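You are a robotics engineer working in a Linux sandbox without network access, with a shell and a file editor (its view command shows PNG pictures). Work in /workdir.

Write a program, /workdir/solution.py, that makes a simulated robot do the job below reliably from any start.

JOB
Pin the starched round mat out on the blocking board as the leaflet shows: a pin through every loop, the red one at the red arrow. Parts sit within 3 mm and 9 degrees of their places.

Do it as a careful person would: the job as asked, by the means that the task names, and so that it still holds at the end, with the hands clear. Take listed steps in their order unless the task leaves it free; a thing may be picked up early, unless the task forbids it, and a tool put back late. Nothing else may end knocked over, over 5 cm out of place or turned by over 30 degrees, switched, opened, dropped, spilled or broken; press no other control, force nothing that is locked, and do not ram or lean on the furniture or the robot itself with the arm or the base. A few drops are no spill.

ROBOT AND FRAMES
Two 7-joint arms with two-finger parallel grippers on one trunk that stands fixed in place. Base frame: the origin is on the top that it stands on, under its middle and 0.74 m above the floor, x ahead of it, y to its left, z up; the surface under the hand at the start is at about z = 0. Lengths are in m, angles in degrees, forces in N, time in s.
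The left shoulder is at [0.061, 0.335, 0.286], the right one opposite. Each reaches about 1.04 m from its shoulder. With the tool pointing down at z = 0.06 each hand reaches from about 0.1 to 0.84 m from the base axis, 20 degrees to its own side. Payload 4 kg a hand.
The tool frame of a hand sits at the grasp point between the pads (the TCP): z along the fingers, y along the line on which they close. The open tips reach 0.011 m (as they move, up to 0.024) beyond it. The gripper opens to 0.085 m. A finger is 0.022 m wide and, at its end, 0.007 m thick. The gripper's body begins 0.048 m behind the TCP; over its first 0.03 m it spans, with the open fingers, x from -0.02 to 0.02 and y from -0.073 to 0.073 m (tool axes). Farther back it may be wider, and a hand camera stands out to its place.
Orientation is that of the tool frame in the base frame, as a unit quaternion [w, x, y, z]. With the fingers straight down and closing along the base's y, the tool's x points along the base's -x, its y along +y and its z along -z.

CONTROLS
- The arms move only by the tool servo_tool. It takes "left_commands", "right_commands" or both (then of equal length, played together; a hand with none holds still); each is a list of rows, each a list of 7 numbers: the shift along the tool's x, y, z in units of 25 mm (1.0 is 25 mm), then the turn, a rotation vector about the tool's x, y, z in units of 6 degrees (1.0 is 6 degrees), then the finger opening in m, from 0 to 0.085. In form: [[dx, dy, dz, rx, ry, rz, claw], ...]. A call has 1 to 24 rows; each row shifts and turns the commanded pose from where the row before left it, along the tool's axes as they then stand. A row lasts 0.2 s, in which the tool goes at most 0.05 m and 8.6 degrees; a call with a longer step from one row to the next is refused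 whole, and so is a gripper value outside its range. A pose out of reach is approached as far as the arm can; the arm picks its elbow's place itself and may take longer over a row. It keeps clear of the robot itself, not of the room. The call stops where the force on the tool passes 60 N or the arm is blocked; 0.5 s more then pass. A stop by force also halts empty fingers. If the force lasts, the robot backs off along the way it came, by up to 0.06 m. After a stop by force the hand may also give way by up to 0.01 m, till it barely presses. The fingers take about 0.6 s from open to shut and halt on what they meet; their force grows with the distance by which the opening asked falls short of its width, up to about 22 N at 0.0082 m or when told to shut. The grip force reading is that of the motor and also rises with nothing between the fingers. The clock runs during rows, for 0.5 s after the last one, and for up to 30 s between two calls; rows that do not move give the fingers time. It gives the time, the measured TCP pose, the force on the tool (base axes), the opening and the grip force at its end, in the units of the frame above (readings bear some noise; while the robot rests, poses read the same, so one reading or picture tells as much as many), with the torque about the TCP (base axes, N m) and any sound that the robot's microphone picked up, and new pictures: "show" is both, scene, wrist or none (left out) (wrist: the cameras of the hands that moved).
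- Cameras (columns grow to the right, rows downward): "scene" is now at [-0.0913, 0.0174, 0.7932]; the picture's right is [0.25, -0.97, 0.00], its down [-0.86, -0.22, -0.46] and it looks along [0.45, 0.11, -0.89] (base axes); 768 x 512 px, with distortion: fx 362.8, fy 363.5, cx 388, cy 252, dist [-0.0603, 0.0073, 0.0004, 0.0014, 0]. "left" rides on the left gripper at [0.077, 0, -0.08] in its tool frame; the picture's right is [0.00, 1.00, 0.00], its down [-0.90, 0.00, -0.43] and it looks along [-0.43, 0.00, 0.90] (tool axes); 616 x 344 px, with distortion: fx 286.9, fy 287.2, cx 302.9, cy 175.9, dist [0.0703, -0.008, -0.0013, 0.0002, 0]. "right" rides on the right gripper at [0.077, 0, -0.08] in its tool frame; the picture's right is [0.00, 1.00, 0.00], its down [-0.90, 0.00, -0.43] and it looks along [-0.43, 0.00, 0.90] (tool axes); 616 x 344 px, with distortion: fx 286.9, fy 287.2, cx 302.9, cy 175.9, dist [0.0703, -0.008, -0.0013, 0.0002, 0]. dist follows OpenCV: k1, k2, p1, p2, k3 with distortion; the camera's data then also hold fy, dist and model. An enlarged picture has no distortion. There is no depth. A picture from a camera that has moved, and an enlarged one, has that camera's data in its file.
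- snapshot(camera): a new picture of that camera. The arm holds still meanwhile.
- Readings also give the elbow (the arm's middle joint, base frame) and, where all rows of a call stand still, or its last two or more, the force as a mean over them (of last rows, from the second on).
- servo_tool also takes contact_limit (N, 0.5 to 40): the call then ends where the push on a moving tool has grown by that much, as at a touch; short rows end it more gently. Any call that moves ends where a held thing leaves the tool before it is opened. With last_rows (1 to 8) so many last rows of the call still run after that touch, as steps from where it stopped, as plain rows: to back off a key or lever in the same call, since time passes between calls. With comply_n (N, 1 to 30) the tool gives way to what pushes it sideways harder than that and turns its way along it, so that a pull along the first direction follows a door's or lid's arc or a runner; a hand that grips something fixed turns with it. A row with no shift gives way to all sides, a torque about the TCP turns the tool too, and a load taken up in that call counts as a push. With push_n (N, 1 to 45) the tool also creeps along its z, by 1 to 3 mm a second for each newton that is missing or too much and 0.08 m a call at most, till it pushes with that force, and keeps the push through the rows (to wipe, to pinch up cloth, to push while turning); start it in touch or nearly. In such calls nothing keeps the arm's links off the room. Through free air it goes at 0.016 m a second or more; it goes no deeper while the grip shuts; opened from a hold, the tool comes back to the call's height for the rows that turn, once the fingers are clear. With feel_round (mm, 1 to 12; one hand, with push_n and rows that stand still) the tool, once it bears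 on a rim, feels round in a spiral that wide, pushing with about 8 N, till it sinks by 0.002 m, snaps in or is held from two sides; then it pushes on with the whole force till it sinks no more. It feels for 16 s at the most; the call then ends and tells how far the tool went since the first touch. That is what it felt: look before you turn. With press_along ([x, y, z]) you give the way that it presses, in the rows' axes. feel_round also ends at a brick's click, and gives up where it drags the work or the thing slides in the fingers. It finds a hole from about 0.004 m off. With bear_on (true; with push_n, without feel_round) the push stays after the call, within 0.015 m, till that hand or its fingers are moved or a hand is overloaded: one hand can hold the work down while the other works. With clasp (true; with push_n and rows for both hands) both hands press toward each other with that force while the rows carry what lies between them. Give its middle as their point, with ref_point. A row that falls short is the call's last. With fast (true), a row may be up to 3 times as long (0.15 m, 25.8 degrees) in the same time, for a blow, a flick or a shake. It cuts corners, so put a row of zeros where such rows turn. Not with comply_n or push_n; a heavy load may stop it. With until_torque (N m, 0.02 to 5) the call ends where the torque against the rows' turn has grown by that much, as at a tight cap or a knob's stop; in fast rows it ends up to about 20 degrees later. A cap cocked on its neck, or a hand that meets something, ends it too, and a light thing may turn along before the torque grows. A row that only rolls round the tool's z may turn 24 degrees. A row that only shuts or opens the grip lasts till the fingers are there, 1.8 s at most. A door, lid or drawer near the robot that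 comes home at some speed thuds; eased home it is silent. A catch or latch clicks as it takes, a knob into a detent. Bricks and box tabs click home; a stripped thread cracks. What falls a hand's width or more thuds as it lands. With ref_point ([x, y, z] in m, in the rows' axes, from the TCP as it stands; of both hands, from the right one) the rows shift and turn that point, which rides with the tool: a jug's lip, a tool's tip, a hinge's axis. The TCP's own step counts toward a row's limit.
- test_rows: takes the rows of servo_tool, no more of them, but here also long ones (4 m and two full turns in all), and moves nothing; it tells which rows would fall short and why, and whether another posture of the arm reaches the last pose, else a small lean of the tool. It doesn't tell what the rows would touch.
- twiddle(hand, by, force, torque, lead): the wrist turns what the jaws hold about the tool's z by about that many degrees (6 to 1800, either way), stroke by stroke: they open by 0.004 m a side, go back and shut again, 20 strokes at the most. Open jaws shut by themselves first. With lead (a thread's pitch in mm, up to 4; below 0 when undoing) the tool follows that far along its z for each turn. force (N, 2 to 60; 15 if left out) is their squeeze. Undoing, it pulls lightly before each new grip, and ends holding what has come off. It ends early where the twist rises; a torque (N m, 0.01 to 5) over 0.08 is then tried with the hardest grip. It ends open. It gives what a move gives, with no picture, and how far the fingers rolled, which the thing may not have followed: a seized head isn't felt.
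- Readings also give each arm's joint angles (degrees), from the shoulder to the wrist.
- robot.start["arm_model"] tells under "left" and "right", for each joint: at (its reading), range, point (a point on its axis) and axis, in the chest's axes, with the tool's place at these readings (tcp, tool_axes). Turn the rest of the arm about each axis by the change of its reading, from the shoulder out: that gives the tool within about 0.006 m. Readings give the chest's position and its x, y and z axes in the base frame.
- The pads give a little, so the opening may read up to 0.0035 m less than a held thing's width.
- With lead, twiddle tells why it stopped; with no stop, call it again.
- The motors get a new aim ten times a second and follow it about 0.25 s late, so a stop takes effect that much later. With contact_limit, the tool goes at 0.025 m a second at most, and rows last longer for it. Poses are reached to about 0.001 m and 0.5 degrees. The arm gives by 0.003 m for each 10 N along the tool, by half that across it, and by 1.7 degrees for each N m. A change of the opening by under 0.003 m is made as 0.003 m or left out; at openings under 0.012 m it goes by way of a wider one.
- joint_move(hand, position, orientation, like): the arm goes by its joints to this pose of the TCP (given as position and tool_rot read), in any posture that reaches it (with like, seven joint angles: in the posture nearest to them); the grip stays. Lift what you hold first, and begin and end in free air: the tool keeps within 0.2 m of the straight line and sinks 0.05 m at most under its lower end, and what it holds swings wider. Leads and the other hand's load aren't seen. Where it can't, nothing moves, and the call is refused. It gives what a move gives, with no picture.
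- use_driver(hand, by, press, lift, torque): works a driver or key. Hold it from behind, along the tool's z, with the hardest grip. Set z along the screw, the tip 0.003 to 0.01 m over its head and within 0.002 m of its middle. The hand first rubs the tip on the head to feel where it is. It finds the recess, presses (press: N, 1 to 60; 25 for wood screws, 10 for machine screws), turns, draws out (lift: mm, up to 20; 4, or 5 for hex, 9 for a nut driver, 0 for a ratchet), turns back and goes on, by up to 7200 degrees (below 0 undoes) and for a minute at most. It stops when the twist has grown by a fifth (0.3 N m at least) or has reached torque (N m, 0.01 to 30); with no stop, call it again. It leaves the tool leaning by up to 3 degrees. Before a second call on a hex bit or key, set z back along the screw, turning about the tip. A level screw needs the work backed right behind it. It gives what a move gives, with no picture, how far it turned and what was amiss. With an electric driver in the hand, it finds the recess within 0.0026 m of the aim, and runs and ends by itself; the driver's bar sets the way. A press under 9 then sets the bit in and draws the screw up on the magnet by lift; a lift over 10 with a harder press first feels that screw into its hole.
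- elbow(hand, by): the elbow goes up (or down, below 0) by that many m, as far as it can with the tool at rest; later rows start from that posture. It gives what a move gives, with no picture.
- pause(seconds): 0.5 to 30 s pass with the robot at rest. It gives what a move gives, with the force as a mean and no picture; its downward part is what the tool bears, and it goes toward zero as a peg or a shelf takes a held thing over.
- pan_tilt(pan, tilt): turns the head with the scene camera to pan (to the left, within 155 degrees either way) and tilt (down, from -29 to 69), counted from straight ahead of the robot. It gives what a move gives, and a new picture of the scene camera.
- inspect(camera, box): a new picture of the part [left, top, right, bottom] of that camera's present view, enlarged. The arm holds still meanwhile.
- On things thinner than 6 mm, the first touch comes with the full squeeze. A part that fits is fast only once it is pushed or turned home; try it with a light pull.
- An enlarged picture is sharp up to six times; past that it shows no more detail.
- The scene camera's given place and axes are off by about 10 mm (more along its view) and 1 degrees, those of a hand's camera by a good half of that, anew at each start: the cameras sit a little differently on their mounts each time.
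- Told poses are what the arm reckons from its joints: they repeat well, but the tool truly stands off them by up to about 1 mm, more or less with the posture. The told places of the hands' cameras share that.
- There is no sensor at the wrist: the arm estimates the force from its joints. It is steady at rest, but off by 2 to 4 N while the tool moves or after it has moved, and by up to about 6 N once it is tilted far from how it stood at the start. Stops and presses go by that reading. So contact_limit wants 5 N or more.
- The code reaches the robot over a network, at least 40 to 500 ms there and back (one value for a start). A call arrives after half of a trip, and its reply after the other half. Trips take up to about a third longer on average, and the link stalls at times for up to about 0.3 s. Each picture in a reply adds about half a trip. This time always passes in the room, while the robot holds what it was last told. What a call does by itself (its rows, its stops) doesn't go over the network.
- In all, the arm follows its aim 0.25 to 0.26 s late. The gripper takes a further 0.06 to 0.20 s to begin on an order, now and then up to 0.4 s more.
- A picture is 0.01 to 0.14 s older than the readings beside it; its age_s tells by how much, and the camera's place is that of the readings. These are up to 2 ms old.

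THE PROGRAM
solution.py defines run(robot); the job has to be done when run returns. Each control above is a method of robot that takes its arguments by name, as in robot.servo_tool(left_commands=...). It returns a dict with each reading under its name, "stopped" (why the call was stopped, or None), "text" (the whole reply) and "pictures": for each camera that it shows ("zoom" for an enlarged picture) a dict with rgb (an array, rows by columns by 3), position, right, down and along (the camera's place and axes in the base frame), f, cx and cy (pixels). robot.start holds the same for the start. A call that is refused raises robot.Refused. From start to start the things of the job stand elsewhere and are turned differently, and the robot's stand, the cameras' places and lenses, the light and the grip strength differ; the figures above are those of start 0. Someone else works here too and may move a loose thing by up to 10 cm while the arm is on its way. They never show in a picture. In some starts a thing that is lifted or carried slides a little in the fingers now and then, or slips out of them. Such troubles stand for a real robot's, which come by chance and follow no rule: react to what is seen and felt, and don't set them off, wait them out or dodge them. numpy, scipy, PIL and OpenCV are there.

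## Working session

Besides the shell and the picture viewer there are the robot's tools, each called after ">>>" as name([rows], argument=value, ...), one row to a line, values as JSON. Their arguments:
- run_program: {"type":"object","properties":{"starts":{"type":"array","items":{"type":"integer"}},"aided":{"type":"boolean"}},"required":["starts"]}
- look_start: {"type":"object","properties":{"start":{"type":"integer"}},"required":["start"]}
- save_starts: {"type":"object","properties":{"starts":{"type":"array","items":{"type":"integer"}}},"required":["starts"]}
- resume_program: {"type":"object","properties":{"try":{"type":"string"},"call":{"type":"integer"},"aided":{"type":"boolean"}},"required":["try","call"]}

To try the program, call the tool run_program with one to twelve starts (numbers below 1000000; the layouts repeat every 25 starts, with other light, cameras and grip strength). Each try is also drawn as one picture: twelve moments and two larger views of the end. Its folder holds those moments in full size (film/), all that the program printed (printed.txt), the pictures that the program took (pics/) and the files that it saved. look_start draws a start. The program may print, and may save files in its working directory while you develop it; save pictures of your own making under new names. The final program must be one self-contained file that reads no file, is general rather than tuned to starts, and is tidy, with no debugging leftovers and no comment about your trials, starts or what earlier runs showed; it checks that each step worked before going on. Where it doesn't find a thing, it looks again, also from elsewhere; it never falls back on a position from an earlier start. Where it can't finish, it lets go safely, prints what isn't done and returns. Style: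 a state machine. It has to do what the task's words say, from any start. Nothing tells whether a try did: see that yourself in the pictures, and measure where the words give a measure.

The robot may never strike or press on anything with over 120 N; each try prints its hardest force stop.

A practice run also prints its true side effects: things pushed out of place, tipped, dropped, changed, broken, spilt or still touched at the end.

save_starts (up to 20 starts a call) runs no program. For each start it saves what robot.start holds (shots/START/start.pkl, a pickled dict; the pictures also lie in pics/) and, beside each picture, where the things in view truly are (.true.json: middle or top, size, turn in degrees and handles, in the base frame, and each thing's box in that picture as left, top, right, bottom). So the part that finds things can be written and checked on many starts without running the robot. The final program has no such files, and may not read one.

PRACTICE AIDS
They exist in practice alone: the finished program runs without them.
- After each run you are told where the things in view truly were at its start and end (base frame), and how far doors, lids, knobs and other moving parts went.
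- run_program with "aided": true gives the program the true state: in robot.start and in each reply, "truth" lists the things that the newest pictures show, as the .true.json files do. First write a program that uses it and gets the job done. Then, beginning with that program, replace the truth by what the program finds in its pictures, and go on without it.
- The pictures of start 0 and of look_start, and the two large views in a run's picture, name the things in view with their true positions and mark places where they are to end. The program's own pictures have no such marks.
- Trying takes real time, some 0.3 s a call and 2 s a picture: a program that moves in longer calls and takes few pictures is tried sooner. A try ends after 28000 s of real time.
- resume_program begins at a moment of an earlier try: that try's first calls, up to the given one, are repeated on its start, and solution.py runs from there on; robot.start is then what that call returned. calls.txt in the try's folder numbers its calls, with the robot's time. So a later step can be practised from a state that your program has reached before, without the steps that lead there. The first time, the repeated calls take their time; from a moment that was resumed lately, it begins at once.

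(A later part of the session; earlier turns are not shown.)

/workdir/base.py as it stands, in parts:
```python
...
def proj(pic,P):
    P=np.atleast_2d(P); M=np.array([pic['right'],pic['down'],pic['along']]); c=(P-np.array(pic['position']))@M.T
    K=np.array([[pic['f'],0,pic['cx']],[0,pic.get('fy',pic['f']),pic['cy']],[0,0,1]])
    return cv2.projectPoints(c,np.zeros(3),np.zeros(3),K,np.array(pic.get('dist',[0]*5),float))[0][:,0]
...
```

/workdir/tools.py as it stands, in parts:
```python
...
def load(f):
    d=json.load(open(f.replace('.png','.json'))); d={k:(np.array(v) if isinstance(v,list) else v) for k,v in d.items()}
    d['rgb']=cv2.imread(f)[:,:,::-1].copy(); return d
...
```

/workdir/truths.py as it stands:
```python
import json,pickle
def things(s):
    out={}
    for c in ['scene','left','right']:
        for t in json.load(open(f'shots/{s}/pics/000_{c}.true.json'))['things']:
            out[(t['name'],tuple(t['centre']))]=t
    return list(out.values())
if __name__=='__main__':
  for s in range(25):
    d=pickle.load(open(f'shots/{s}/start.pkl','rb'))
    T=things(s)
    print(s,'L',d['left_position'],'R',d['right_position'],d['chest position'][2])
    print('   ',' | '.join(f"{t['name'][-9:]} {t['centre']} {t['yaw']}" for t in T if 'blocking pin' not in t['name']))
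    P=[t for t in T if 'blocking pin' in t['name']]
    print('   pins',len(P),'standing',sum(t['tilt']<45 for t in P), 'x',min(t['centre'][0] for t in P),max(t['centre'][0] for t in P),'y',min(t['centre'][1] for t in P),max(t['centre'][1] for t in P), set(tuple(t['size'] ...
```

```bash
cd /workdir; D=$(ls -d runs/* | tail -1); cut -c1-220 $D/printed.txt | head -24
```

```text
(0, 0, 0) [ 0.  -0.1 -0.2] [-0.02 -0.02  0.08]
(0, 0, -10) [ 0.3 -0.5 -0.1] [0. 0. 0.]
(0, 0, 0) [ 0.1 -0.3 -0.1] [-0.02 -0.02  0.08]
(0, 0, -10) [-0.1 -0.4 -0.3] [-0.02 -0.02  0.08]
(0, 0, -10) [-0.1  0.4  0.3] [0.15 0.   0.  ]
(0, 0, -1) [ 0.1 -0.3  0.2] [0.05 0.05 0.1 ]
(0, 0, -1) [ 0.1 -0.5  0.1] [0.05 0.05 0.1 ]
(0, 0, -1) [ 0.3 -0.4  0. ] [0.05 0.05 0.1 ]
(0.3, 0, 0) [-0.1 -0.4  0.2] [0.05 0.05 0.1 ]
(0.3, 0, 0) [-0.4 -0.4  0.1] [0.05 0.05 0.1 ]
(0.3, 0, 0) [ 0.5 -0.3  0.2] [0.05 0.05 0.1 ]
(0.1, 0, 0) [ 0.2 -0.3  0.1] [0.05 0.05 0.1 ]
(0.1, 0, 0) [ 0.1 -0.3  0.1] [0.05 0.05 0.1 ]
(-0.3, 0, 0) [ 0.4 -0.3  0.1] [0.05 0.05 0.1 ]
(-0.3, 0, 0) [-0.7 -0.5  0. ] [0. 0. 0.]
(-1, 0, 0) [-0.5 -0.8 -0.1] [0.05 0.05 0.1 ]
(-1, 0, 0) [-0.4  0.   0.2] [ 0.05 -0.1   0.05]
(2, 0, 0) [ 0.4 -0.7  0. ] [0.05 0.05 0.1 ]
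(0, 0, -3) [ 0.3  0.  -0.2] [0.05 0.05 0.1 ]
(0, 0, -3) [ 0.3 -0.4  0. ] [0.05 0.05 0.1 ]
(0, 0, -3) [-0.1 -0.6  0.3] [0.05 0.05 0.1 ]
jm 74.6 [-0.4 -0.2 -0.5]
jm 75.6 [-0.7  0.1 -0.1]
jm 76.5 [-0.1 -0.  -0. ]
```

```bash
cd /workdir; python3 - <<'E'
from tools import *
from truths import things
import collections
S=collections.defaultdict(list)
for s in range(25):
    T=things(s)
    for t in T:
        if 'blocking pin' in t['name'] and not((t['tilt']==90 and t['centre'][2]==0.007) or (t['tilt']<=3 and t['centre'][2]==0.024)): print(s,t['centre'],t['tilt'],t['yaw'],t['foot_top_z'])
    for cam in ['scene','left','right']:
        p=load(f'shots/{s}/pics/000_{cam}.png'); TT=json.load(open(f'shots/{s}/pics/000_{cam}.true.json'))['things']
        im=p['rgb'].astype(float)+4; H,W=im.shape[:2]
        def samp(P):
            uv=np.round(proj(p,P)).astype(int); ok=(uv[:,0]>0)&(uv[:,0]<W)&(uv[:,1]>0)&(uv[:,1]<H)
            return im[uv[ok,1],uv[ok,0]] if ok.mean()>.6 else None
        def ring(c,r,z): a=np.arange(40)/40*2*np.pi; return np.c_[c[0]+r*np.cos(a),c[1]+r*np.sin(a),a*0+z]
        C={}
        for t in TT:
            c=t['centre']
            if 'board' in t['name']: C['wood']=samp(ring(c,.09,.02))
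            if 'round mat' in t['name']: C['pink']=samp(ring(c,.087,.05));C['brown']=samp(ring(c,.06,.05));C['yellow']=samp(ring(c,.02,.05))
            if t['name']=='pin block': C['block']=samp(ring(c,.02,.02)); C['table']=samp(ring(c,.13,0))
            if 'blocking pin' in t['name']:
                b=t['box']; q=im[b[1]:b[3],b[0]:b[2]].reshape(-1,3)
                if len(q)>40:
                    k=np.log(q[:,0]/q[:,1])*(1 if 'red' in t['name'] else -1); C[t['name'][:3]]=q[k>np.percentile(k,80)]
        for k,v in C.items():
            if v is not None and len(v):
                S[k,cam=='scene'].append([np.median(np.log(v[:,0]/v[:,1])),np.median(np.log(v[:,2]/v[:,1])),np.median(v.max(1))])
for k,v in sorted(S.items()):
    print(k,len(v),np.round(np.percentile(v,[0,10,50,90,100],axis=0).T,2).tolist())
p=cv2.imread('runs/003_start0/pics/006_zoom.png')[150:300,315:560][::-1,::-1]
p=cv2.resize(p,None,fx=4,fy=4,interpolation=cv2.INTER_CUBIC)
q=cv2.resize(cv2.imread('shots/4/pics/000_scene.png')[150:300,170:320],None,fx=4,fy=4,interpolation=cv2.INTER_CUBIC)
cv2.imwrite('pics/m1.png',np.hstack([p,q]))
E
```

```text
Traceback (most recent call last):
  File "<stdin>", line 23, in <module>
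KeyError: 'box'
```

View /workdir/pics/m1.png

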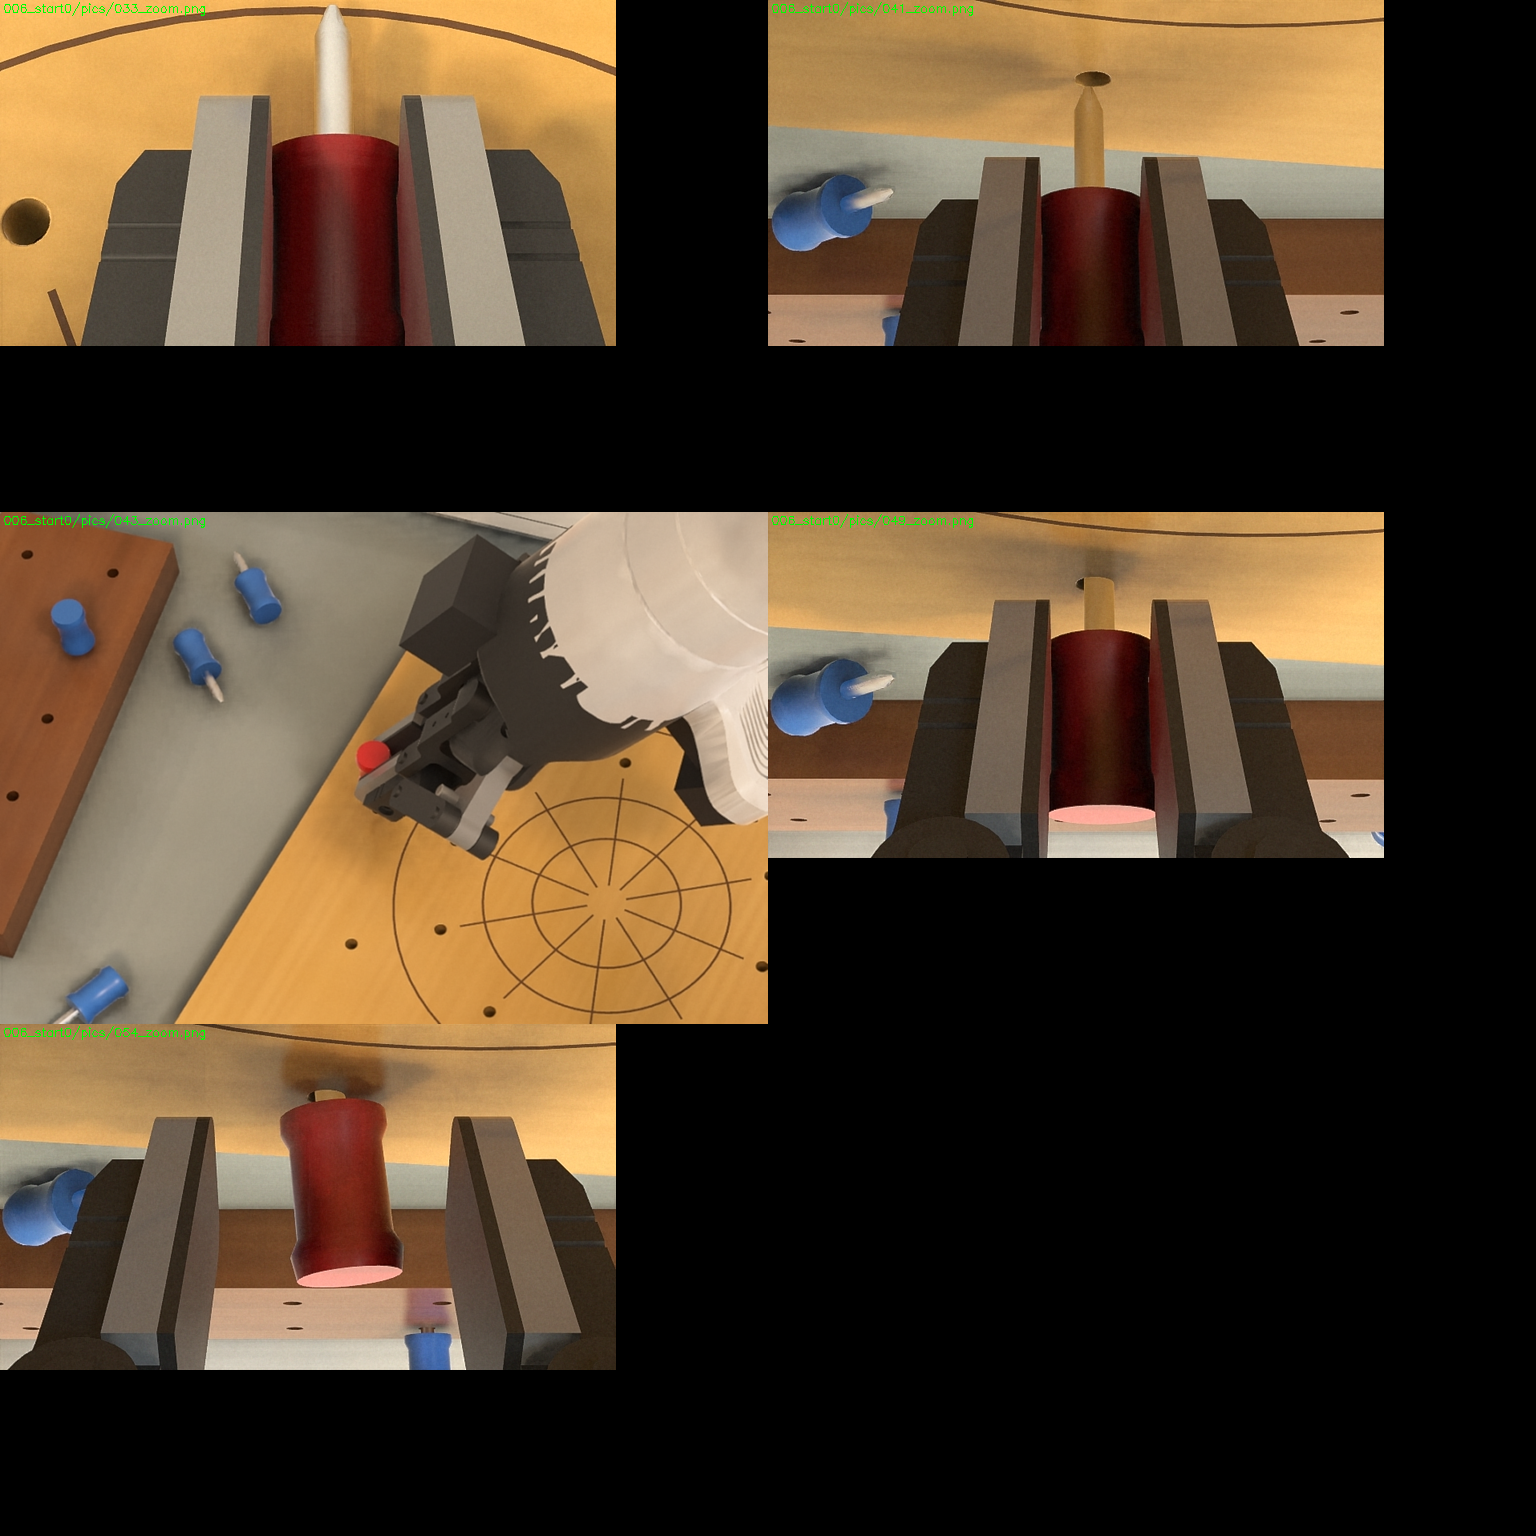

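```bash
cd /workdir; rm pics/m1.png; cat > colstat.py <<'E'
from tools import *
from truths import things
import collections
S=collections.defaultdict(list)
for s in range(25):
    T=things(s)
    for t in T:
        if 'blocking pin' in t['name'] and not((t['tilt']==90 and t['centre'][2]==0.007) or (t['tilt']<=3 and t['centre'][2]==0.024)): print(s,t['centre'],t['tilt'],t['yaw'],t['foot_top_z'])
    for cam in ['scene','left','right']:
        p=load(f'shots/{s}/pics/000_{cam}.png'); TT=json.load(open(f'shots/{s}/pics/000_{cam}.true.json'))['things']
        im=p['rgb'].astype(float)+4; H,W=im.shape[:2]
        def samp(P):
            uv=np.round(proj(p,P)).astype(int); ok=(uv[:,0]>0)&(uv[:,0]<W)&(uv[:,1]>0)&(uv[:,1]<H)
            return im[uv[ok,1],uv[ok,0]] if ok.mean()>.6 else None
        def ring(c,r,z): a=np.arange(40)/40*2*np.pi; return np.c_[c[0]+r*np.cos(a),c[1]+r*np.sin(a),a*0+z]
        C={}
        for t in TT:
            if 'box' not in t: continue
            c=t['centre']
            if 'board' in t['name']: C['wood']=samp(ring(c,.09,.02))
            if 'round mat' in t['name']: C['pink']=samp(ring(c,.087,.05));C['brown']=samp(ring(c,.06,.05));C['yellow']=samp(ring(c,.02,.05))
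            if t['name']=='pin block': C['block']=samp(ring(c,.02,.02)); C['table']=samp(ring(c,.13,0))
            if 'blocking pin' in t['name']:
                b=t['box']; q=im[b[1]:b[3],b[0]:b[2]].reshape(-1,3)
                if len(q)>40:
                    k=np.log(q[:,0]/q[:,1])*(1 if 'red' in t['name'] else -1); C[t['name'][:3]]=q[k>np.percentile(k,80)]
        for k,v in C.items():
            if v is not None and len(v):
                S[k,cam=='scene'].append([np.median(np.log(v[:,0]/v[:,1])),np.median(np.log(v[:,2]/v[:,1])),np.median(v.max(1))])
for k,v in sorted(S.items()):
    print(k,len(v),np.round(np.percentile(v,[0,10,50,90,100],axis=0).T,2).tolist())
p=cv2.imread('runs/003_start0/pics/006_zoom.png')[150:300,315:560][::-1,::-1]
p=cv2.resize(p,None,fx=3,fy=3,interpolation=cv2.INTER_CUBIC)
q=cv2.resize(cv2.imread('shots/4/pics/000_scene.png')[150:300,170:320],None,fx=3,fy=3,interpolation=cv2.INTER_CUBIC)
cv2.imwrite('pics/m1.png',np.hstack([p,q]))
E
python3 colstat.py
```

```text
4 [0.264, 0.362, 0.022] 5 -157.0 [0.002, 0.041]
('block', False) 37 [[0.41, 0.45, 0.47, 0.5, 0.51], [-0.6, -0.56, -0.49, -0.45, -0.39], [61.0, 69.7, 86.0, 99.6, 115.5]]
('block', True) 25 [[0.41, 0.44, 0.46, 0.52, 0.55], [-0.6, -0.56, -0.48, -0.4, -0.38], [53.0, 68.4, 77.5, 89.8, 104.0]]
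('blu', False) 46 [[-0.6, -0.53, -0.42, -0.38, -0.33], [0.31, 0.38, 0.43, 0.5, 0.55], [64.5, 78.5, 102.5, 127.0, 139.0]]
('blu', True) 25 [[-0.52, -0.45, -0.38, -0.26, -0.13], [0.25, 0.35, 0.41, 0.49, 0.53], [62.0, 70.8, 87.0, 105.5, 115.5]]
('brown', False) 16 [[0.82, 0.85, 0.89, 0.91, 0.94], [-0.54, -0.52, -0.49, -0.44, -0.39], [86.0, 93.0, 108.75, 127.25, 140.5]]
('brown', True) 25 [[0.82, 0.85, 0.88, 0.94, 0.99], [-0.74, -0.58, -0.5, -0.43, -0.41], [74.0, 92.4, 113.0, 146.8, 191.0]]
('pink', False) 13 [[1.18, 1.2, 1.25, 1.31, 1.33], [0.34, 0.36, 0.39, 0.41, 0.42], [162.0, 173.5, 203.5, 225.2, 247.5]]
('pink', True) 25 [[0.8, 0.93, 1.13, 1.25, 1.31], [-0.07, -0.04, 0.25, 0.4, 0.42], [102.0, 127.2, 164.5, 195.5, 199.0]]
('red', False) 32 [[1.22, 1.29, 1.59, 1.84, 1.99], [-0.56, -0.41, -0.17, -0.11, -0.08], [72.0, 76.1, 116.5, 169.3, 179.0]]
('red', True) 25 [[1.12, 1.21, 1.57, 1.76, 1.98], [-0.49, -0.34, -0.19, -0.1, -0.02], [81.5, 88.2, 105.5, 143.9, 173.0]]
('table', False) 23 [[-0.01, 0.0, 0.02, 0.04, 0.05], [-0.18, -0.13, -0.11, -0.07, -0.05], [77.0, 84.1, 97.5, 114.8, 128.5]]
('table', True) 25 [[-0.02, -0.02, 0.03, 0.07, 0.09], [-0.17, -0.14, -0.11, -0.05, -0.02], [70.5, 82.7, 99.0, 118.3, 137.0]]
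('wood', False) 30 [[0.3, 0.31, 0.33, 0.36, 0.37], [-0.75, -0.69, -0.65, -0.6, -0.56], [122.5, 127.35, 144.75, 167.5, 168.5]]
('wood', True) 25 [[0.3, 0.3, 0.33, 0.37, 0.4], [-0.74, -0.7, -0.66, -0.59, -0.57], [107.0, 121.2, 145.5, 162.8, 173.0]]
('yellow', False) 17 [[0.21, 0.24, 0.27, 0.3, 0.32], [-1.13, -1.12, -1.06, -1.0, -0.97], [143.5, 152.9, 184.0, 216.7, 236.5]]
('yellow', True) 25 [[0.22, 0.24, 0.26, 0.31, 0.33], [-1.19, -1.13, -1.07, -1.0, -0.99], [124.0, 145.0, 177.0, 198.7, 218.5]]
```

View /workdir/pics/m1.png

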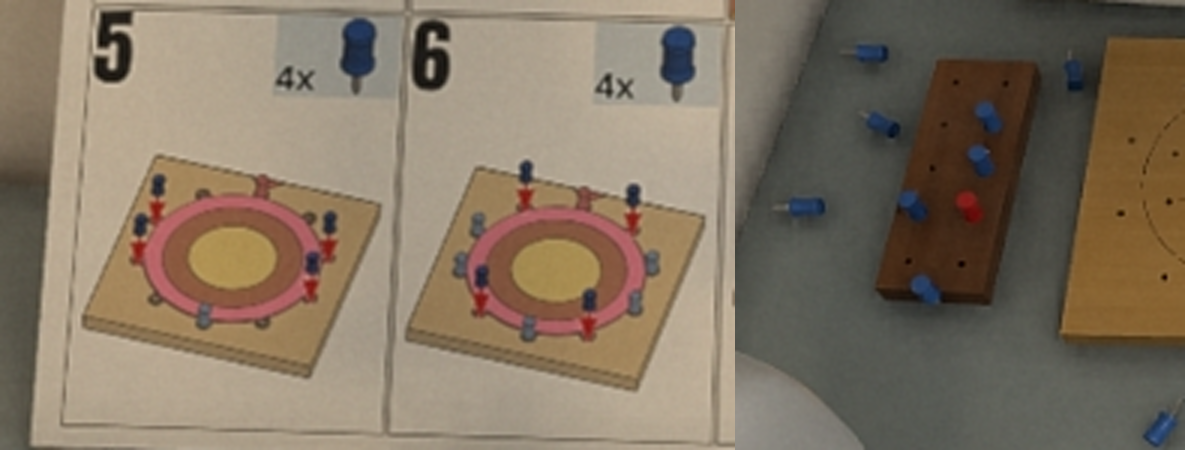

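```bash
cd /workdir; mkdir -p src; cat > src/10_geometry.py <<'E'
"""Pins a starched round mat out on a blocking board, in the order that the leaflet shows.

One arm does the work while the other stays parked. The cameras are first calibrated on the
board's holes. The mat is carried by one of its loops. A lying pin is gripped with the hand
leaning one way and set with the hand leaning the other way, which stands it upright; a pin
that cannot be gripped like that is first laid down on a free part of the table.
"""
import itertools
from dataclasses import dataclass

import cv2
import numpy as np
from scipy.optimize import least_squares, minimize
from scipy.spatial.transform import Rotation

# Sizes of the things, in m.
BOARD_SIDE, BOARD_TOP = 0.26, 0.02
OUTER_RING, INNER_RING, HOLE_RADIUS, LOOPS = 0.104, 0.068, 0.0024, 10
MAT_RADIUS, MAT_THICK = 0.097, 0.004
LOOP_RADIUS, YARN_RADIUS = 0.0064, 0.0018
BLOCK_SIZE, BLOCK_TOP = (0.205, 0.08), 0.02
STAND_RADIUS, STAND_TOP = 0.08, 0.046
LEAFLET_WIDTH, LEAFLET_DEPTH, LEAFLET_TOP = 0.42, 0.15, 0.265
HEAD_RADIUS, HEAD_HALF, SHAFT_RADIUS, PIN_TIP = 0.007, 0.010, 0.002, 0.028
FINGER_HALF, FINGER_TIP = 0.011, 0.024
MAT_TOP = BOARD_TOP + MAT_THICK

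# The leaflet's steps 3 to 6: holes counted round the ring from the red arrow, with their pins.
PIN_ORDER = [(0, "red")] + [(hole, "blue") for hole in (5, 2, 7, 3, 8, 1, 6, 4, 9)]

UP = np.array([0.0, 0.0, 1.0])


class Setback(Exception):
    """A step did not work; the state machine looks again and retries."""


# ---------------------------------------------------------------- geometry

def turn(axis, degrees):
    return Rotation.from_euler(axis, degrees, degrees=True).as_matrix()


def pose(rotation, position):
    matrix = np.eye(4)
    matrix[:3, :3], matrix[:3, 3] = rotation, position
    return matrix


def nudge(six):
    """The pose of a shift (first three numbers) and a rotation vector (last three)."""
    return pose(Rotation.from_rotvec(six[3:6]).as_matrix(), six[:3])


def shifted(frame, shift):
    return pose(frame[:3, :3], frame[:3, 3] + shift)


def apply(frame, points):
    return np.asarray(points) @ frame[:3, :3].T + frame[:3, 3]


def inverse(frame):
    return pose(frame[:3, :3].T, -frame[:3, :3].T @ frame[:3, 3])


def length(vectors):
    return np.linalg.norm(vectors, axis=-1)


def unit(vectors):
    return vectors / np.maximum(length(vectors), 1e-12)[..., None]


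def heading(degrees):
    """Level unit vectors at these bearings."""
    angle = np.radians(degrees)
    return np.stack([np.cos(angle), np.sin(angle), 0 * angle], -1)


def bearing(vector):
    return np.degrees(np.arctan2(vector[..., 1], vector[..., 0]))


def wrap(degrees, period=360):
    return (degrees + period / 2) % period - period / 2


def angle_between(a, b):
    return np.degrees(np.arccos(np.clip(a @ b, -1, 1)))


def at_height(point, z):
    return np.array([point[0], point[1], z])


def level_pose(point, yaw, z):
    return pose(turn("z", yaw), at_height(point, z))


def pose_gap(a, b):
    """Distance and angle between two poses."""
    return (length(a[:3, 3] - b[:3, 3]),
            np.degrees(Rotation.from_matrix(a[:3, :3].T @ b[:3, :3]).magnitude()))


def blend(a, b, share):
    swing = Rotation.from_matrix(a[:3, :3].T @ b[:3, :3]).as_rotvec()
    return pose(a[:3, :3] @ Rotation.from_rotvec(swing * share).as_matrix(),
                a[:3, 3] + share * (b[:3, 3] - a[:3, 3]))


def hand_rotation(azimuth, lean):
    """Fingers down, camera on the side of azimuth; lean swings the tips toward that side."""
    return turn("z", azimuth + 180) @ np.diag([-1.0, 1.0, -1.0]) @ turn("y", lean)


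def pose_through(rotation, tool_point, target):
    """The tool pose with this rotation that brings a point of the tool to the target."""
    return pose(rotation, target - rotation @ tool_point)


def ring(radius):
    return radius * heading(np.arange(LOOPS) * 360 / LOOPS)


def grid(centre, half, step):
    """A level square of points; rows run along y and columns along x."""
    count = int(round(half / step))
    x, y = np.meshgrid(*[np.arange(-count, count + 1) * step] * 2)
    return np.stack([x, y, 0 * x], -1) + centre


def segment_distance(points, a, b):
    along = np.clip((points - a) @ (b - a) / ((b - a) @ (b - a)), 0, 1)
    return length(points - a - along[..., None] * (b - a))


def outside(*excesses):
    """Signed distance to a solid, from the signed distances to its faces."""
    excesses = np.stack(excesses)
    return np.sqrt((np.maximum(excesses, 0) ** 2).sum(0)) + np.minimum(excesses.max(0), 0)


def slab_distance(points, top, size):
    """Signed distance to a rectangular slab whose top face has the given pose."""
    local = apply(inverse(top), points)
    return outside(abs(local[..., 0]) - size[0] / 2, abs(local[..., 1]) - size[1] / 2,
                   local[..., 2])


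@dataclass(eq=False)
class Pin:
    """A pin: the middle of its head and, once known, the direction from there to its tip."""
    colour: str
    head: np.ndarray
    axis: np.ndarray = None
    tries: int = 0

    @property
    def tip(self):
        return self.head + PIN_TIP * self.axis

    def moved(self, frame):
        return Pin(self.colour, apply(frame, self.head), frame[:3, :3] @ self.axis, self.tries)


E
cat > src/20_kinematics.py <<'E'
# ---------------------------------------------------------------- the robot's shape

def finger_points(opening):
    """Points on the outline of the two finger pads, in the tool frame."""
    inner = opening / 2
    return np.array([(x, side * y, z) for side in (-1, 1)
                     for x in np.linspace(-FINGER_HALF, FINGER_HALF, 4)
                     for y in (inner, inner + 0.007)
                     for z in (FINGER_TIP, 0.014, 0.0)])


def hand_spheres(opening):
    """Spheres (x, y, z, radius) that cover the hand behind its pads, in the tool frame."""
    inner = opening / 2
    spheres = [(0, 0, z, 0.044) for z in (-0.115, -0.145, -0.175, -0.205, -0.235)]
    spheres += [(0, 0, -0.27, 0.05), (0, 0, -0.065, 0.025), (0.082, 0, -0.102, 0.024)]
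    for side in (-1, 1):
        spheres += [(0, side * (inner + 0.007), z, 0.0075) for z in (0.011, 0.002, -0.008)]
        spheres += [(0, side * (inner + 0.014), -0.03, 0.02),
                    (0, side * (0.03 + 0.55 * inner), -0.05, 0.021),
                    (0, side * (0.047 + 0.2 * inner), -0.072, 0.018),
                    (-0.044, side * 0.008, -0.096, 0.015), (-0.044, side * 0.008, -0.114, 0.015),
                    (0.058, side * 0.025, -0.155, 0.028)]
    return np.array(spheres)


class Kinematics:
    """One arm's joint geometry, brought to the base frame and to all joints at zero."""

    def __init__(self, model, chest):
        self.limits = np.array(model["range"], float)
        self.axes = unit(np.array(model["axis"]) @ chest[:3, :3].T)
        self.points = apply(chest, model["point"])
        self.tool_at_zero = chest @ pose(np.array(model["tool_axes"]).T, model["tcp"])
        links = self.links(-np.array(model["at"]))
        self.axes = np.array([link[:3, :3] @ axis for link, axis in zip(links, self.axes)])
        self.points = np.array([apply(link, point) for link, point in zip(links, self.points)])
        self.tool_at_zero = links[-1] @ self.tool_at_zero
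        self.shoulder = self.points[1]

    def links(self, joints):
        """How each of the seven links is displaced at these joint angles."""
        angles = np.radians(joints)
        steps = np.tile(np.eye(4), angles.shape + (1, 1))
        turns = Rotation.from_rotvec((angles[..., None] * self.axes).reshape(-1, 3))
        steps[..., :3, :3] = turns.as_matrix().reshape(angles.shape + (3, 3))
        steps[..., :3, 3] = self.points - (steps[..., :3, :3] @ self.points[..., None])[..., 0]
        for i in range(1, 7):
            steps[..., i, :, :] = steps[..., i - 1, :, :] @ steps[..., i, :, :]
        return steps

    def joint_places(self, links):
        return (links[..., :3, :3] @ self.points[..., None])[..., 0] + links[..., :3, 3]

    def tool(self, joints):
        return self.links(joints)[..., 6, :, :] @ self.tool_at_zero

    def limb_points(self, joints):
        """Points along the middle of the upper arm and the forearm."""
        places = self.joint_places(self.links(joints))
        share = np.linspace(0, 1, 8)[1:, None]
        return np.concatenate([places[..., [a], :] * (1 - share) + places[..., [b], :] * share
                               for a, b in ((1, 3), (3, 5))], -2)

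    def spheres(self, joints, opening):
        """Spheres that cover the whole arm from its foot to its fingers."""
        foot = [(*self.points[0, :2], z, 0.05) for z in np.linspace(0.02, self.shoulder[2], 8)]
        limbs = np.c_[self.limb_points(joints), np.full(14, 0.06)]
        pads = finger_points(opening)
        hand = np.r_[hand_spheres(opening), np.c_[pads, np.full(len(pads), 0.005)]]
        return np.r_[foot, limbs, np.c_[apply(self.tool(joints), hand[:, :3]), hand[:, 3]]]

    def margin(self, joints):
        """Degrees left to the nearest joint limit."""
        return np.minimum(joints - self.limits[:, 0], self.limits[:, 1] - joints).min(-1)

    def refine(self, joints, target, steps=5):
        """Pulls rows of joint angles onto a tool pose; also tells which rows got there."""
        joints = np.array(joints, float)
        for _ in range(steps):
            links = self.links(joints)
            tool = links[:, 6] @ self.tool_at_zero
            swing = Rotation.from_matrix(target[:3, :3] @ tool[:, :3, :3].transpose(0, 2, 1))
            error = np.c_[target[:3, 3] - tool[:, :3, 3], 0.3 * swing.as_rotvec()]
            axes = (links[..., :3, :3] @ self.axes[..., None])[..., 0]
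            levers = tool[:, None, :3, 3] - self.joint_places(links)
            effect = np.concatenate([np.cross(axes, levers), 0.3 * axes], -1)
            normal = effect.transpose(0, 2, 1) @ effect + 1e-4 * np.eye(6)
            joints += np.degrees(effect @ np.linalg.solve(normal, error[..., None]))[..., 0]
        return joints, length(error) < 0.001

    def postures(self, target):
        """Joint angles with the elbow up that reach a tool pose."""
        upper, fore = length(self.points[[3, 5]] - self.points[[1, 3]])
        wrist = apply(target @ inverse(self.tool_at_zero), self.points[5]) - self.shoulder
        cosine = (wrist @ wrist - upper ** 2 - fore ** 2) / (2 * upper * fore)
        reach, seeds = np.hypot(*wrist[:2]), []
        bend = np.arccos(np.clip(cosine, -1, 1))
        for twist in np.radians([0, -30, 30, -60, 60]):
            ahead, aside = fore * np.sin(bend) * np.cos(twist), fore * np.sin(bend) * np.sin(twist)
            if not -0.85 < cosine < 0.97 or abs(aside) > 0.95 * reach:
                continue
            pan = np.arctan2(wrist[1], wrist[0]) - np.arcsin(aside / reach)
            lift = (np.arctan2(np.sqrt(reach ** 2 - aside ** 2), wrist[2])
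                    - np.arctan2(ahead, upper + fore * cosine))
            forearm = (Rotation.from_euler("ZYZ", [pan, lift, twist])
                       * Rotation.from_euler("Y", bend)).as_matrix()
            rest = forearm.T @ target[:3, :3] @ self.tool_at_zero[:3, :3].T
            roll, spin = np.arctan2(rest[1, 2], rest[0, 2]), np.arctan2(rest[2, 1], -rest[2, 0])
            nod = np.arccos(np.clip(rest[2, 2], -1, 1))
            seeds += [(pan, lift, twist, bend, roll, nod, spin),
                      (pan, lift, twist, bend, roll + np.pi, -nod, spin + np.pi)]
        if not seeds:
            return np.zeros((0, 7))
        senses = np.sign(self.axes[np.arange(7), [2, 1, 2, 1, 2, 1, 2]])
        joints, reached = self.refine(wrap(np.degrees(seeds)) * senses, target)
        return joints[reached & (self.margin(joints) > 3)]


E
cat > src/30_view.py <<'E'
# ---------------------------------------------------------------- pictures

# Hue (degrees) and strength of each colour in the plane of log(red/green) and log(blue/green).
COLOURS = {"wood": (-71, -55, 0.45, 1.1), "block": (-54, -36, 0.42, 0.95),
           "yellow": (-85, -71, 0.8, 3), "brown": (-40, -20, 0.75, 3),
           "red": (-19, 3, 0.8, 5), "pink": (6, 35, 0.6, 5), "blue": (100, 170, 0.22, 5)}


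def camera_pose(picture):
    axes = np.array([picture["right"], picture["down"], picture["along"]]).T
    return pose(Rotation.from_matrix(axes).as_matrix(), picture["position"])


class View:
    """A picture with its camera; the robot's spheres mark the parts that it hides."""

    def __init__(self, picture, correction, robot_spheres=()):
        self.rgb = np.asarray(picture["rgb"], np.float32)
        self.told = camera_pose(picture)
        self.frame = self.told @ correction
        self.focal = np.array([picture["f"], picture.get("fy", picture["f"])], float)
        self.middle = np.array([picture["cx"], picture["cy"]], float)
        self.distortion = np.array(picture.get("dist", np.zeros(5)), float)
        self.size = np.array(self.rgb.shape[1::-1])
        self.logs = np.log(cv2.GaussianBlur(self.rgb, (0, 0), 0.7) + 4)
        self.warmth = self.logs[..., 0] - self.logs[..., 1]
        self.blueness = self.logs[..., 2] - self.logs[..., 1]
        self.hue = np.degrees(np.arctan2(self.blueness, self.warmth))
        self.strength = np.hypot(self.warmth, self.blueness)
        self.light = self.logs[..., :2].mean(-1)
        self.open = self.not_behind(robot_spheres)

    @property
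    def eye(self):
        return self.frame[:3, 3]

    def not_behind(self, spheres):
        u, v = np.meshgrid(*[np.linspace(0, n - 1, n // 3) for n in self.size])
        rays, seen = self.rays(np.stack([u, v], -1)), np.ones(u.shape, np.float32)
        for *centre, radius in spheres:
            way = np.array(centre) - self.eye
            if length(way) > radius:
                seen[rays @ way > np.sqrt(way @ way - radius ** 2)] = 0
        return cv2.resize(seen, tuple(self.size), interpolation=cv2.INTER_NEAREST)

    def project(self, points):
        local = apply(inverse(self.frame), points)
        depth = np.maximum(local[..., 2], 1e-3)
        x, y = np.clip(local[..., 0] / depth, -2, 2), np.clip(local[..., 1] / depth, -2, 2)
        k1, k2, p1, p2, k3 = self.distortion
        r2 = x * x + y * y
        gain = 1 + r2 * (k1 + r2 * (k2 + r2 * k3))
        bent = np.stack([x * gain + 2 * p1 * x * y + p2 * (r2 + 2 * x * x),
                         y * gain + p1 * (r2 + 2 * y * y) + 2 * p2 * x * y], -1)
        return bent * self.focal + self.middle

    def rays(self, pixels):
        plain = (np.asarray(pixels, float) - self.middle) / self.focal
        if self.distortion.any() and plain.size:
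            plain = cv2.undistortPoints(plain.reshape(-1, 1, 2), np.eye(3),
                                        self.distortion).reshape(plain.shape)
        local = np.concatenate([plain, np.ones(plain.shape[:-1] + (1,))], -1)
        return unit(local) @ self.frame[:3, :3].T

    def on_level(self, pixels, z):
        rays = self.rays(pixels)
        return self.eye + rays * (z - self.eye[2]) / np.minimum(rays[..., 2:], -1e-3)

    def pixel_size(self, point):
        return apply(inverse(self.frame), point)[2] / self.focal[0]

    def sample(self, image, points):
        """An image's values where these points appear; zero outside the picture."""
        pixels = self.project(points).astype(np.float32)
        flat = pixels.reshape(-1, 2)
        padded = np.r_[flat, np.zeros((-len(flat) % 1024, 2), np.float32)].reshape(-1, 1024, 2)
        values = cv2.remap(np.asarray(image, np.float32), padded, None, cv2.INTER_LINEAR)
        channels = image.shape[2:]
        return values.reshape((-1,) + channels)[:len(flat)].reshape(pixels.shape[:-1] + channels)

    def sees(self, points):
        return self.sample(self.open, points) > 0.99

    def mask(self, *colours):
        found = np.zeros(self.hue.shape, bool)
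        for low, high, weak, strong in map(COLOURS.get, colours):
            found |= ((self.hue > low) & (self.hue < high)
                      & (self.strength > weak) & (self.strength < strong))
        return found


def opened(mask, size):
    shape = cv2.getStructuringElement(cv2.MORPH_ELLIPSE, (int(size) | 1,) * 2)
    return cv2.morphologyEx(mask.astype(np.uint8), cv2.MORPH_OPEN, shape)


def peak(scores):
    return np.unravel_index(np.argmax(scores), scores.shape)


E
cat > src/40_room.py <<'E'
# ---------------------------------------------------------------- finding the large things

AREA_MIDDLE, AREA_HALF = (0.35, 0.15), 0.75


def votes(views, points, colours, neutral=()):
    """+1 where the points show one of the colours, -1 where not, 0 where they are hidden."""
    total = 0
    for view in views:
        vote = np.where(view.mask(*colours), 1.0, -1.0) * ~view.mask(*neutral) * view.open
        total = total + view.sample(vote, points)
    return np.clip(total, -1, 1).astype(np.float32)


def find_slab(views, colour, size, z, near=AREA_MIDDLE, within=AREA_HALF, neutral=()):
    """The pose of the top face of a level rectangle of this colour, or None."""
    best, yaws = None, np.arange(0, 90 if size[0] == size[1] else 180, 4.0)
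    for step in (0.005, 0.0015):
        points = grid(at_height(near, z), within, step)
        field = votes(views, points, [colour], neutral)
        patch = grid(np.zeros(3), np.hypot(*size) / 2 + 0.02, step)
        found = []
        for yaw in yaws:
            excess = (abs(patch @ turn("z", yaw))[..., :2] - np.array(size) / 2).max(-1)
            shape = (excess < 0) - 1.0 * ((excess >= 0) & (excess < 0.012))
            scores = cv2.filter2D(field, -1, shape / abs(shape).sum(),
                                  borderType=cv2.BORDER_CONSTANT)
            found.append((scores.max(), yaw, points[peak(scores)]))
        best, yaw, near = max(found, key=lambda entry: entry[0])
        within, yaws = np.hypot(*size) / 2 + 0.03, yaw + np.arange(-4, 4.1, 0.5)
    return level_pose(near, yaw, z) if best > 0.3 else None


def find_board(views):
    """The rough pose of the board's top, its x toward the red arrow, and whether that showed."""
    board = find_slab(views, "wood", (BOARD_SIDE, BOARD_SIDE), BOARD_TOP,
                      neutral=("pink", "brown", "yellow", "red"))
    if board is None:
        return None, False
    sides = [board @ pose(turn("z", 90 * k), 0) for k in range(4)]
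    patch = grid(np.array([BOARD_SIDE / 2 - 0.005, 0, 0]), 0.01, 0.002)
    redness = [max(view.sample(view.mask("red") * view.open, apply(side, patch)).mean()
                   for view in views) for side in sides]
    second, first = np.sort(redness)[-2:]
    return sides[int(np.argmax(redness))], first > 0.15 and first > 1.5 * second


def find_mat_roughly(views, z):
    """The middle of the mat if it lies at about this height, or None."""
    points = grid(at_height(AREA_MIDDLE, z), AREA_HALF, 0.004)
    radius = length(grid(np.zeros(3), MAT_RADIUS, 0.004)) / MAT_RADIUS
    scores = 0
    for colour, low, high in (("yellow", 0, 0.42), ("brown", 0.52, 0.72), ("pink", 0.8, 1)):
        shape = 1.0 * ((radius >= low) & (radius < high))
        scores = scores + cv2.filter2D(votes(views, points, [colour]), -1, shape / shape.sum())
    return points[peak(scores)] if scores.max() > 0.8 else None


def table_mask(view, board):
    """Where the picture has the colour of the bare table round the board."""
    around = apply(board, grid(-BOARD_TOP * UP, 0.25, 0.01))
    plain = view.sees(around) & (view.sample(view.strength, around) < 0.25)
    if plain.sum() < 50:
        return np.zeros(view.hue.shape, bool)
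    warmth, blueness = [cv2.GaussianBlur(layer, (0, 0), 1.0) for layer in
                        (view.warmth, view.blueness)]
    usual = [np.percentile(view.sample(layer, around)[plain], share)
             for layer, share in ((warmth, 35), (blueness, 50), (view.light, 50))]
    return ((abs(warmth - usual[0] + 0.02) < 0.07) & (abs(blueness - usual[1]) < 0.12)
            & (view.light - usual[2] < 0.35) & (view.light - usual[2] > -0.8))


def find_walls(view, board):
    """The walls along the table's far and left edges, as (outward direction, distance)."""
    points = grid(at_height(AREA_MIDDLE, 0), AREA_HALF + 0.1, 0.004)
    table = opened(view.sample(table_mask(view, board) * view.open, points) > 0.5, 7)
    _, labels = cv2.connectedComponents(table)
    table = np.isin(labels, labels[(table > 0) & (length(points - board[:3, 3]) < 0.45)])
    seen = cv2.erode(view.sees(points).astype(np.uint8), np.ones((5, 5))) > 0
    rim = points[table & seen & (cv2.erode(table.astype(np.uint8), np.ones((3, 3))) == 0)]
    if len(rim) < 100:
        return None
    bins = np.arange(-1.5, 1.5, 0.002)

    def edge(direction):
        """The line that runs along most of the rim and leaves least of the table beyond it."""
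        on_line = np.convolve(np.histogram(rim @ direction, bins)[0], np.hanning(9), "same")
        beyond = np.cumsum(np.histogram(points[table] @ direction, bins + 0.015)[0][::-1])[::-1]
        scores = on_line - 0.05 * beyond
        return scores.max(), bins[np.argmax(scores)] + 0.003

    yaw = max(np.arange(-60, 45, 0.5),
              key=lambda yaw: sum(edge(heading(yaw + side))[0] for side in (0, 90, 180)))
    return [(heading(yaw + side), edge(heading(yaw + side))[1]) for side in (0, 90)]


def find_leaflet(view, board, far_wall):
    """The pose of the middle of the leaflet's lower edge, with x toward the wall behind it."""
    toward, distance = far_wall
    slope = unit(np.array([LEAFLET_DEPTH, 0, LEAFLET_TOP]))
    across = np.array([0.0, 1.0, 0.0])
    rim = [(y * across, slope) for y in np.linspace(-0.2, 0.2, 21)]
    rim += [(side * LEAFLET_WIDTH / 2 * across + up * slope, -side * across)
            for side in (-1, 1) for up in np.linspace(0.015, 0.14, 10)]
    edge, inward = map(np.array, zip(*rim))
    table = table_mask(view, board)
    paper = cv2.GaussianBlur(((view.strength < 0.4) & ~table) * view.open, (0, 0), 0.8)
    other = cv2.GaussianBlur((table | view.mask("wood")) * view.open, (0, 0), 0.8)
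    near = at_height(board[:3, 3] + toward * (distance - 0.2 - board[:3, 3] @ toward), 0)
    yaw, score = bearing(toward), 0
    for half, step, spread, inset in ((0.26, 0.008, 12, 0.009), (0.016, 0.002, 3, 0.004)):
        places, found = grid(near, half, step), []
        for trial in yaw + np.linspace(-spread, spread, 13):
            inner, outer = [places[:, :, None] + (edge + way * inset * inward) @ turn("z", trial).T
                            for way in (1, -1)]
            scores = (view.sample(paper, inner) * view.sample(other, outer)
                      - 0.5 * view.sample(other, inner)).mean(-1)
            found.append((scores.max(), trial, places[peak(scores)]))
        score, yaw, near = max(found, key=lambda entry: entry[0])
    return level_pose(near, yaw, 0) if score > 0.15 else None


E
cat > build.sh <<'E'
#!/bin/bash
cd /workdir; cat src/[0-9]*.py > sol.py; cp sol.py solution.py
if [ -n "$1" ]; then for f in "$@"; do cat $f >> solution.py; done; fi
E
chmod +x build.sh; ./build.sh
cat > t_room.py <<'E'
from sol import *
import pickle,time,sys
from truths import things
ims=[]
for s in map(int,sys.argv[1:]):
    d=pickle.load(open(f'shots/{s}/start.pkl','rb')); T={t['name']:t for t in things(s)}; t0=time.time()
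    chest=pose(np.array(d['chest axes']).T,d['chest position'])
    K={h:Kinematics(d['arm_model'][h],chest) for h in('left','right')}
    sp=np.concatenate([K[h].spheres(np.array(d[h+'_joint angles']),0.085) for h in K])
    v=View(d['pictures']['scene'],np.eye(4),sp)
    b,ok=find_board([v]); m=find_mat_roughly([v],0.05); k=find_slab([v],'block',BLOCK_SIZE,0.02,b[:3,3],0.5); w=find_walls(v,b); l=find_leaflet(v,b,w[0])
    def e(P,n,off=0,per=360,dx=0):
        if P is None: return 'NONE'
        if n not in T: return '?'
        return np.round((P[:2,3]-T[n]['centre'][:2]+dx*P[:2,0])*1000).astype(int).tolist(),round(float(wrap(bearing(P[:3,0])-T[n]['yaw']-off,per)),1)
    print(s,'board',e(b,'blocking board',90),ok,'mat',e(pose(np.eye(3),m),'starched round mat')[0],'block',e(k,'pin block',90,180),'leaf',e(l,'leaflet',90,dx=0.0965),'wall',bearing(w[0][0]).round(1),round(w[0][1],3),round(w[1][1],3),round(time.time()-t0,1))
    im=v.rgb.copy(); im[v.open<.5]*=.5; im[table_mask(v,b)&(v.open>.5),1]+=40; im=im.clip(0,255).astype('u1')[:,:,::-1].copy()
    c=w[0][0]*w[0][1]+w[1][0]*w[1][1]
    for n,_ in w: cv2.polylines(im,[v.project(c-np.linspace(0,1,20)[:,None]*n).astype('i4')],False,(0,0,255))
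    if l is not None: cv2.polylines(im,[v.project(apply(l,[(0,-.21,0),(0,.21,0),(.15,.21,.265),(.15,-.21,.265)])).astype('i4')],True,(255,0,0),2)
    ims.append(cv2.resize(im,None,fx=.5,fy=.5,interpolation=cv2.INTER_AREA))
    if s==0:
        q=np.array(d['left_joint angles']); print(K['left'].tool(q).round(3),K['left'].axes.round(2).tolist(),K['left'].points.round(3).tolist()); print(K['left'].postures(K['left'].tool(q)).round()); print(K['right'].postures(K['right'].tool(np.array(d['right_joint angles']))).round())
sel=[i for i in (0,2,7,8,11,12,15,20,21) if i<len(ims)]
if len(sel)==9: cv2.imwrite('pics/m1.png',np.vstack([np.hstack([ims[i] for i in sel[k:k+3]]) for k in (0,3,6)]))
E
python3 t_room.py $(seq 0 24)
```

```text
0 board ([-20, 3], -0.5) True mat [-19, -3] block ([-22, -2], -0.5) leaf ([-13, -1], 0.0) wall -0.5 0.717 0.721 1.6
[[-1.     0.    -0.002  0.401]
 [ 0.     1.    -0.     0.453]
 [ 0.002 -0.    -1.     0.287]
 [ 0.     0.     0.     1.   ]] [[0.0, 0.0, -1.0], [-0.0, 1.0, 0.0], [-0.0, -0.0, 1.0], [0.0, 1.0, 0.0], [-0.0, -0.0, 1.0], [0.0, 1.0, 0.0], [-0.0, 0.0, 1.0]] [[0.06, 0.33, 0.157], [0.06, 0.336, 0.286], [0.06, 0.342, 0.496], [0.06, 0.335, 0.707], [0.06, 0.329, 0.915], [0.06, 0.329, 1.021], [0.06, 0.329, 1.188]]
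[[ -20.    9.    0.  100.   -0.   71. -160.]
 [ -45.   11.  -30.  100.    6.   71. -166.]
 [   6.    9.   30.  101.   -5.   71. -154.]
 [ -66.   17.  -59.   99. -165.  -73.    3.]
 [  29.   13.   61.  102.  -12.   72. -145.]
 [  29.   13.   61.  102.  168.  -72.   35.]]
[[  50.   27.    0.   79.   -0.   75.  130.]
 [  69.   28.   30.   80.  -14.   76.  142.]
 [  69.   28.   30.   80.  166.  -76.  -38.]
 [  32.   30.  -30.   78.   15.   76.  117.]
 [  32.   30.  -30.   78. -165.  -76.  -63.]
 [  85.   35.   61.   80.  -31.   82.  156.]
 [  85.   36.   61.   80.  149.  -82.  -24.]
 [  19.   39.  -60.   77.   33.   82.  103.]
 [  19.   39.  -60.   77. -147.  -82.  -77.]]
1 board ([4, 2], -0.5) True mat [3, -7] block ([-5, 0], -0.5) leaf ([3, 14], 0.5) wall 0.5 0.757 0.593 1.5
2 board ([8, -11], 0.5) True mat [16, -11] block NONE leaf ([14, -10], 1.5) wall 0.0 0.763 0.517 1.4
3 board ([4, 12], -0.5) True mat [4, 10] block ([12, 14], -0.5) leaf ([15, 19], 0.0) wall -0.5 0.755 0.561 1.4
4 board ([-3, 10], -0.5) False mat [1, 5] block ([5, 9], 0.5) leaf ([14, 17], 0.5) wall 0.0 0.757 0.555 1.4
5 board ([9, -15], -0.5) True mat [10, -9] block ([7, -22], -0.5) leaf ([10, -14], 0.0) wall -0.5 0.753 0.565 1.4
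6 board ([-1, -3], 0.0) False mat [9, -6] block ([4, -4], -0.5) leaf ([18, -7], 1.0) wall 0.0 0.767 0.539 1.5
7 board ([-6, 5], -1.0) True mat [-5, 7] block NONE leaf ([-3, 7], -1.0) wall 0.0 0.675 0.791 1.4
8 board ([-7, -18], 0.0) False mat [-3, -14] block ([-14, -24], 2.0) leaf ([-5, -17], 0.0) wall -44.5 0.545 0.601 1.3
9 board ([1, -5], 0.0) True mat [3, -9] block ([4, -5], 0.5) leaf ([10, -8], 1.0) wall -0.5 0.761 0.539 1.4
10 board ([4, 14], 0.0) True mat [6, 14] block ([8, 16], 0.5) leaf ([13, 11], 0.0) wall 0.0 0.759 0.557 1.2
11 board ([1, 11], 0.5) True mat [3, 8] block ([1, 8], 0.5) leaf ? wall 0.0 0.753 0.751 1.2
12 board ([-8, 2], -1.0) True mat [-13, 3] block ([-4, -5], 0.0) leaf ([-2, -6], -0.5) wall -1.0 0.735 0.543 1.2
13 board ([10, -4], 0.5) True mat [17, -8] block ([12, -7], 0.5) leaf ([18, -6], 0.5) wall 0.0 0.767 0.533 1.2
14 board ([1, 11], -1.5) True mat [-1, 17] block ([4, 9], -1.0) leaf ([4, 11], 0.5) wall -0.5 0.741 0.551 1.3
15 board ([-10, 22], 1.0) True mat [-7, 28] block ([-13, 16], 0.0) leaf ([-9, 29], 1.0) wall 0.5 0.729 0.553 1.2
16 board ([1, 11], -0.5) True mat [1, 19] block ([0, 0], 1.5) leaf ([-1, 14], -0.5) wall 0.5 0.735 0.633 1.2
17 board ([11, 3], -0.5) True mat [17, 4] block ([12, -2], -0.5) leaf ([19, 6], 0.5) wall 0.0 0.765 0.535 1.2
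18 board ([-33, -16], 2.0) True mat [-19, -10] block ([-40, -27], 0.5) leaf ([-35, -16], 2.5) wall 0.5 0.713 0.503 1.3
19 board ([5, 21], 0.5) True mat [7, 23] block ([6, 19], 0.5) leaf ([11, 25], 0.5) wall 0.0 0.753 0.561 1.3
20 board ([3, 4], 0.5) True mat [3, -2] block NONE leaf ? wall 0.5 0.707 0.799 1.3
21 board ([-2, 2], -0.5) True mat [-2, 5] block ([2, -5], 1.5) leaf ? wall -0.5 0.741 0.741 1.3
22 board ([1, 11], -1.0) False mat [8, 5] block ([7, 10], -0.5) leaf ([19, 2], 0.0) wall -0.5 0.763 0.559 1.3
23 board ([-3, 7], 1.5) True mat [7, 11] block ([-8, -2], 1.5) leaf ([1, 15], 1.5) wall 1.5 0.747 0.523 1.3
24 board ([-17, -9], -0.5) True mat [-17, 0] block ([-20, -19], -0.5) leaf ([-18, -10], -1.0) wall 0.5 0.667 0.513 1.2
```

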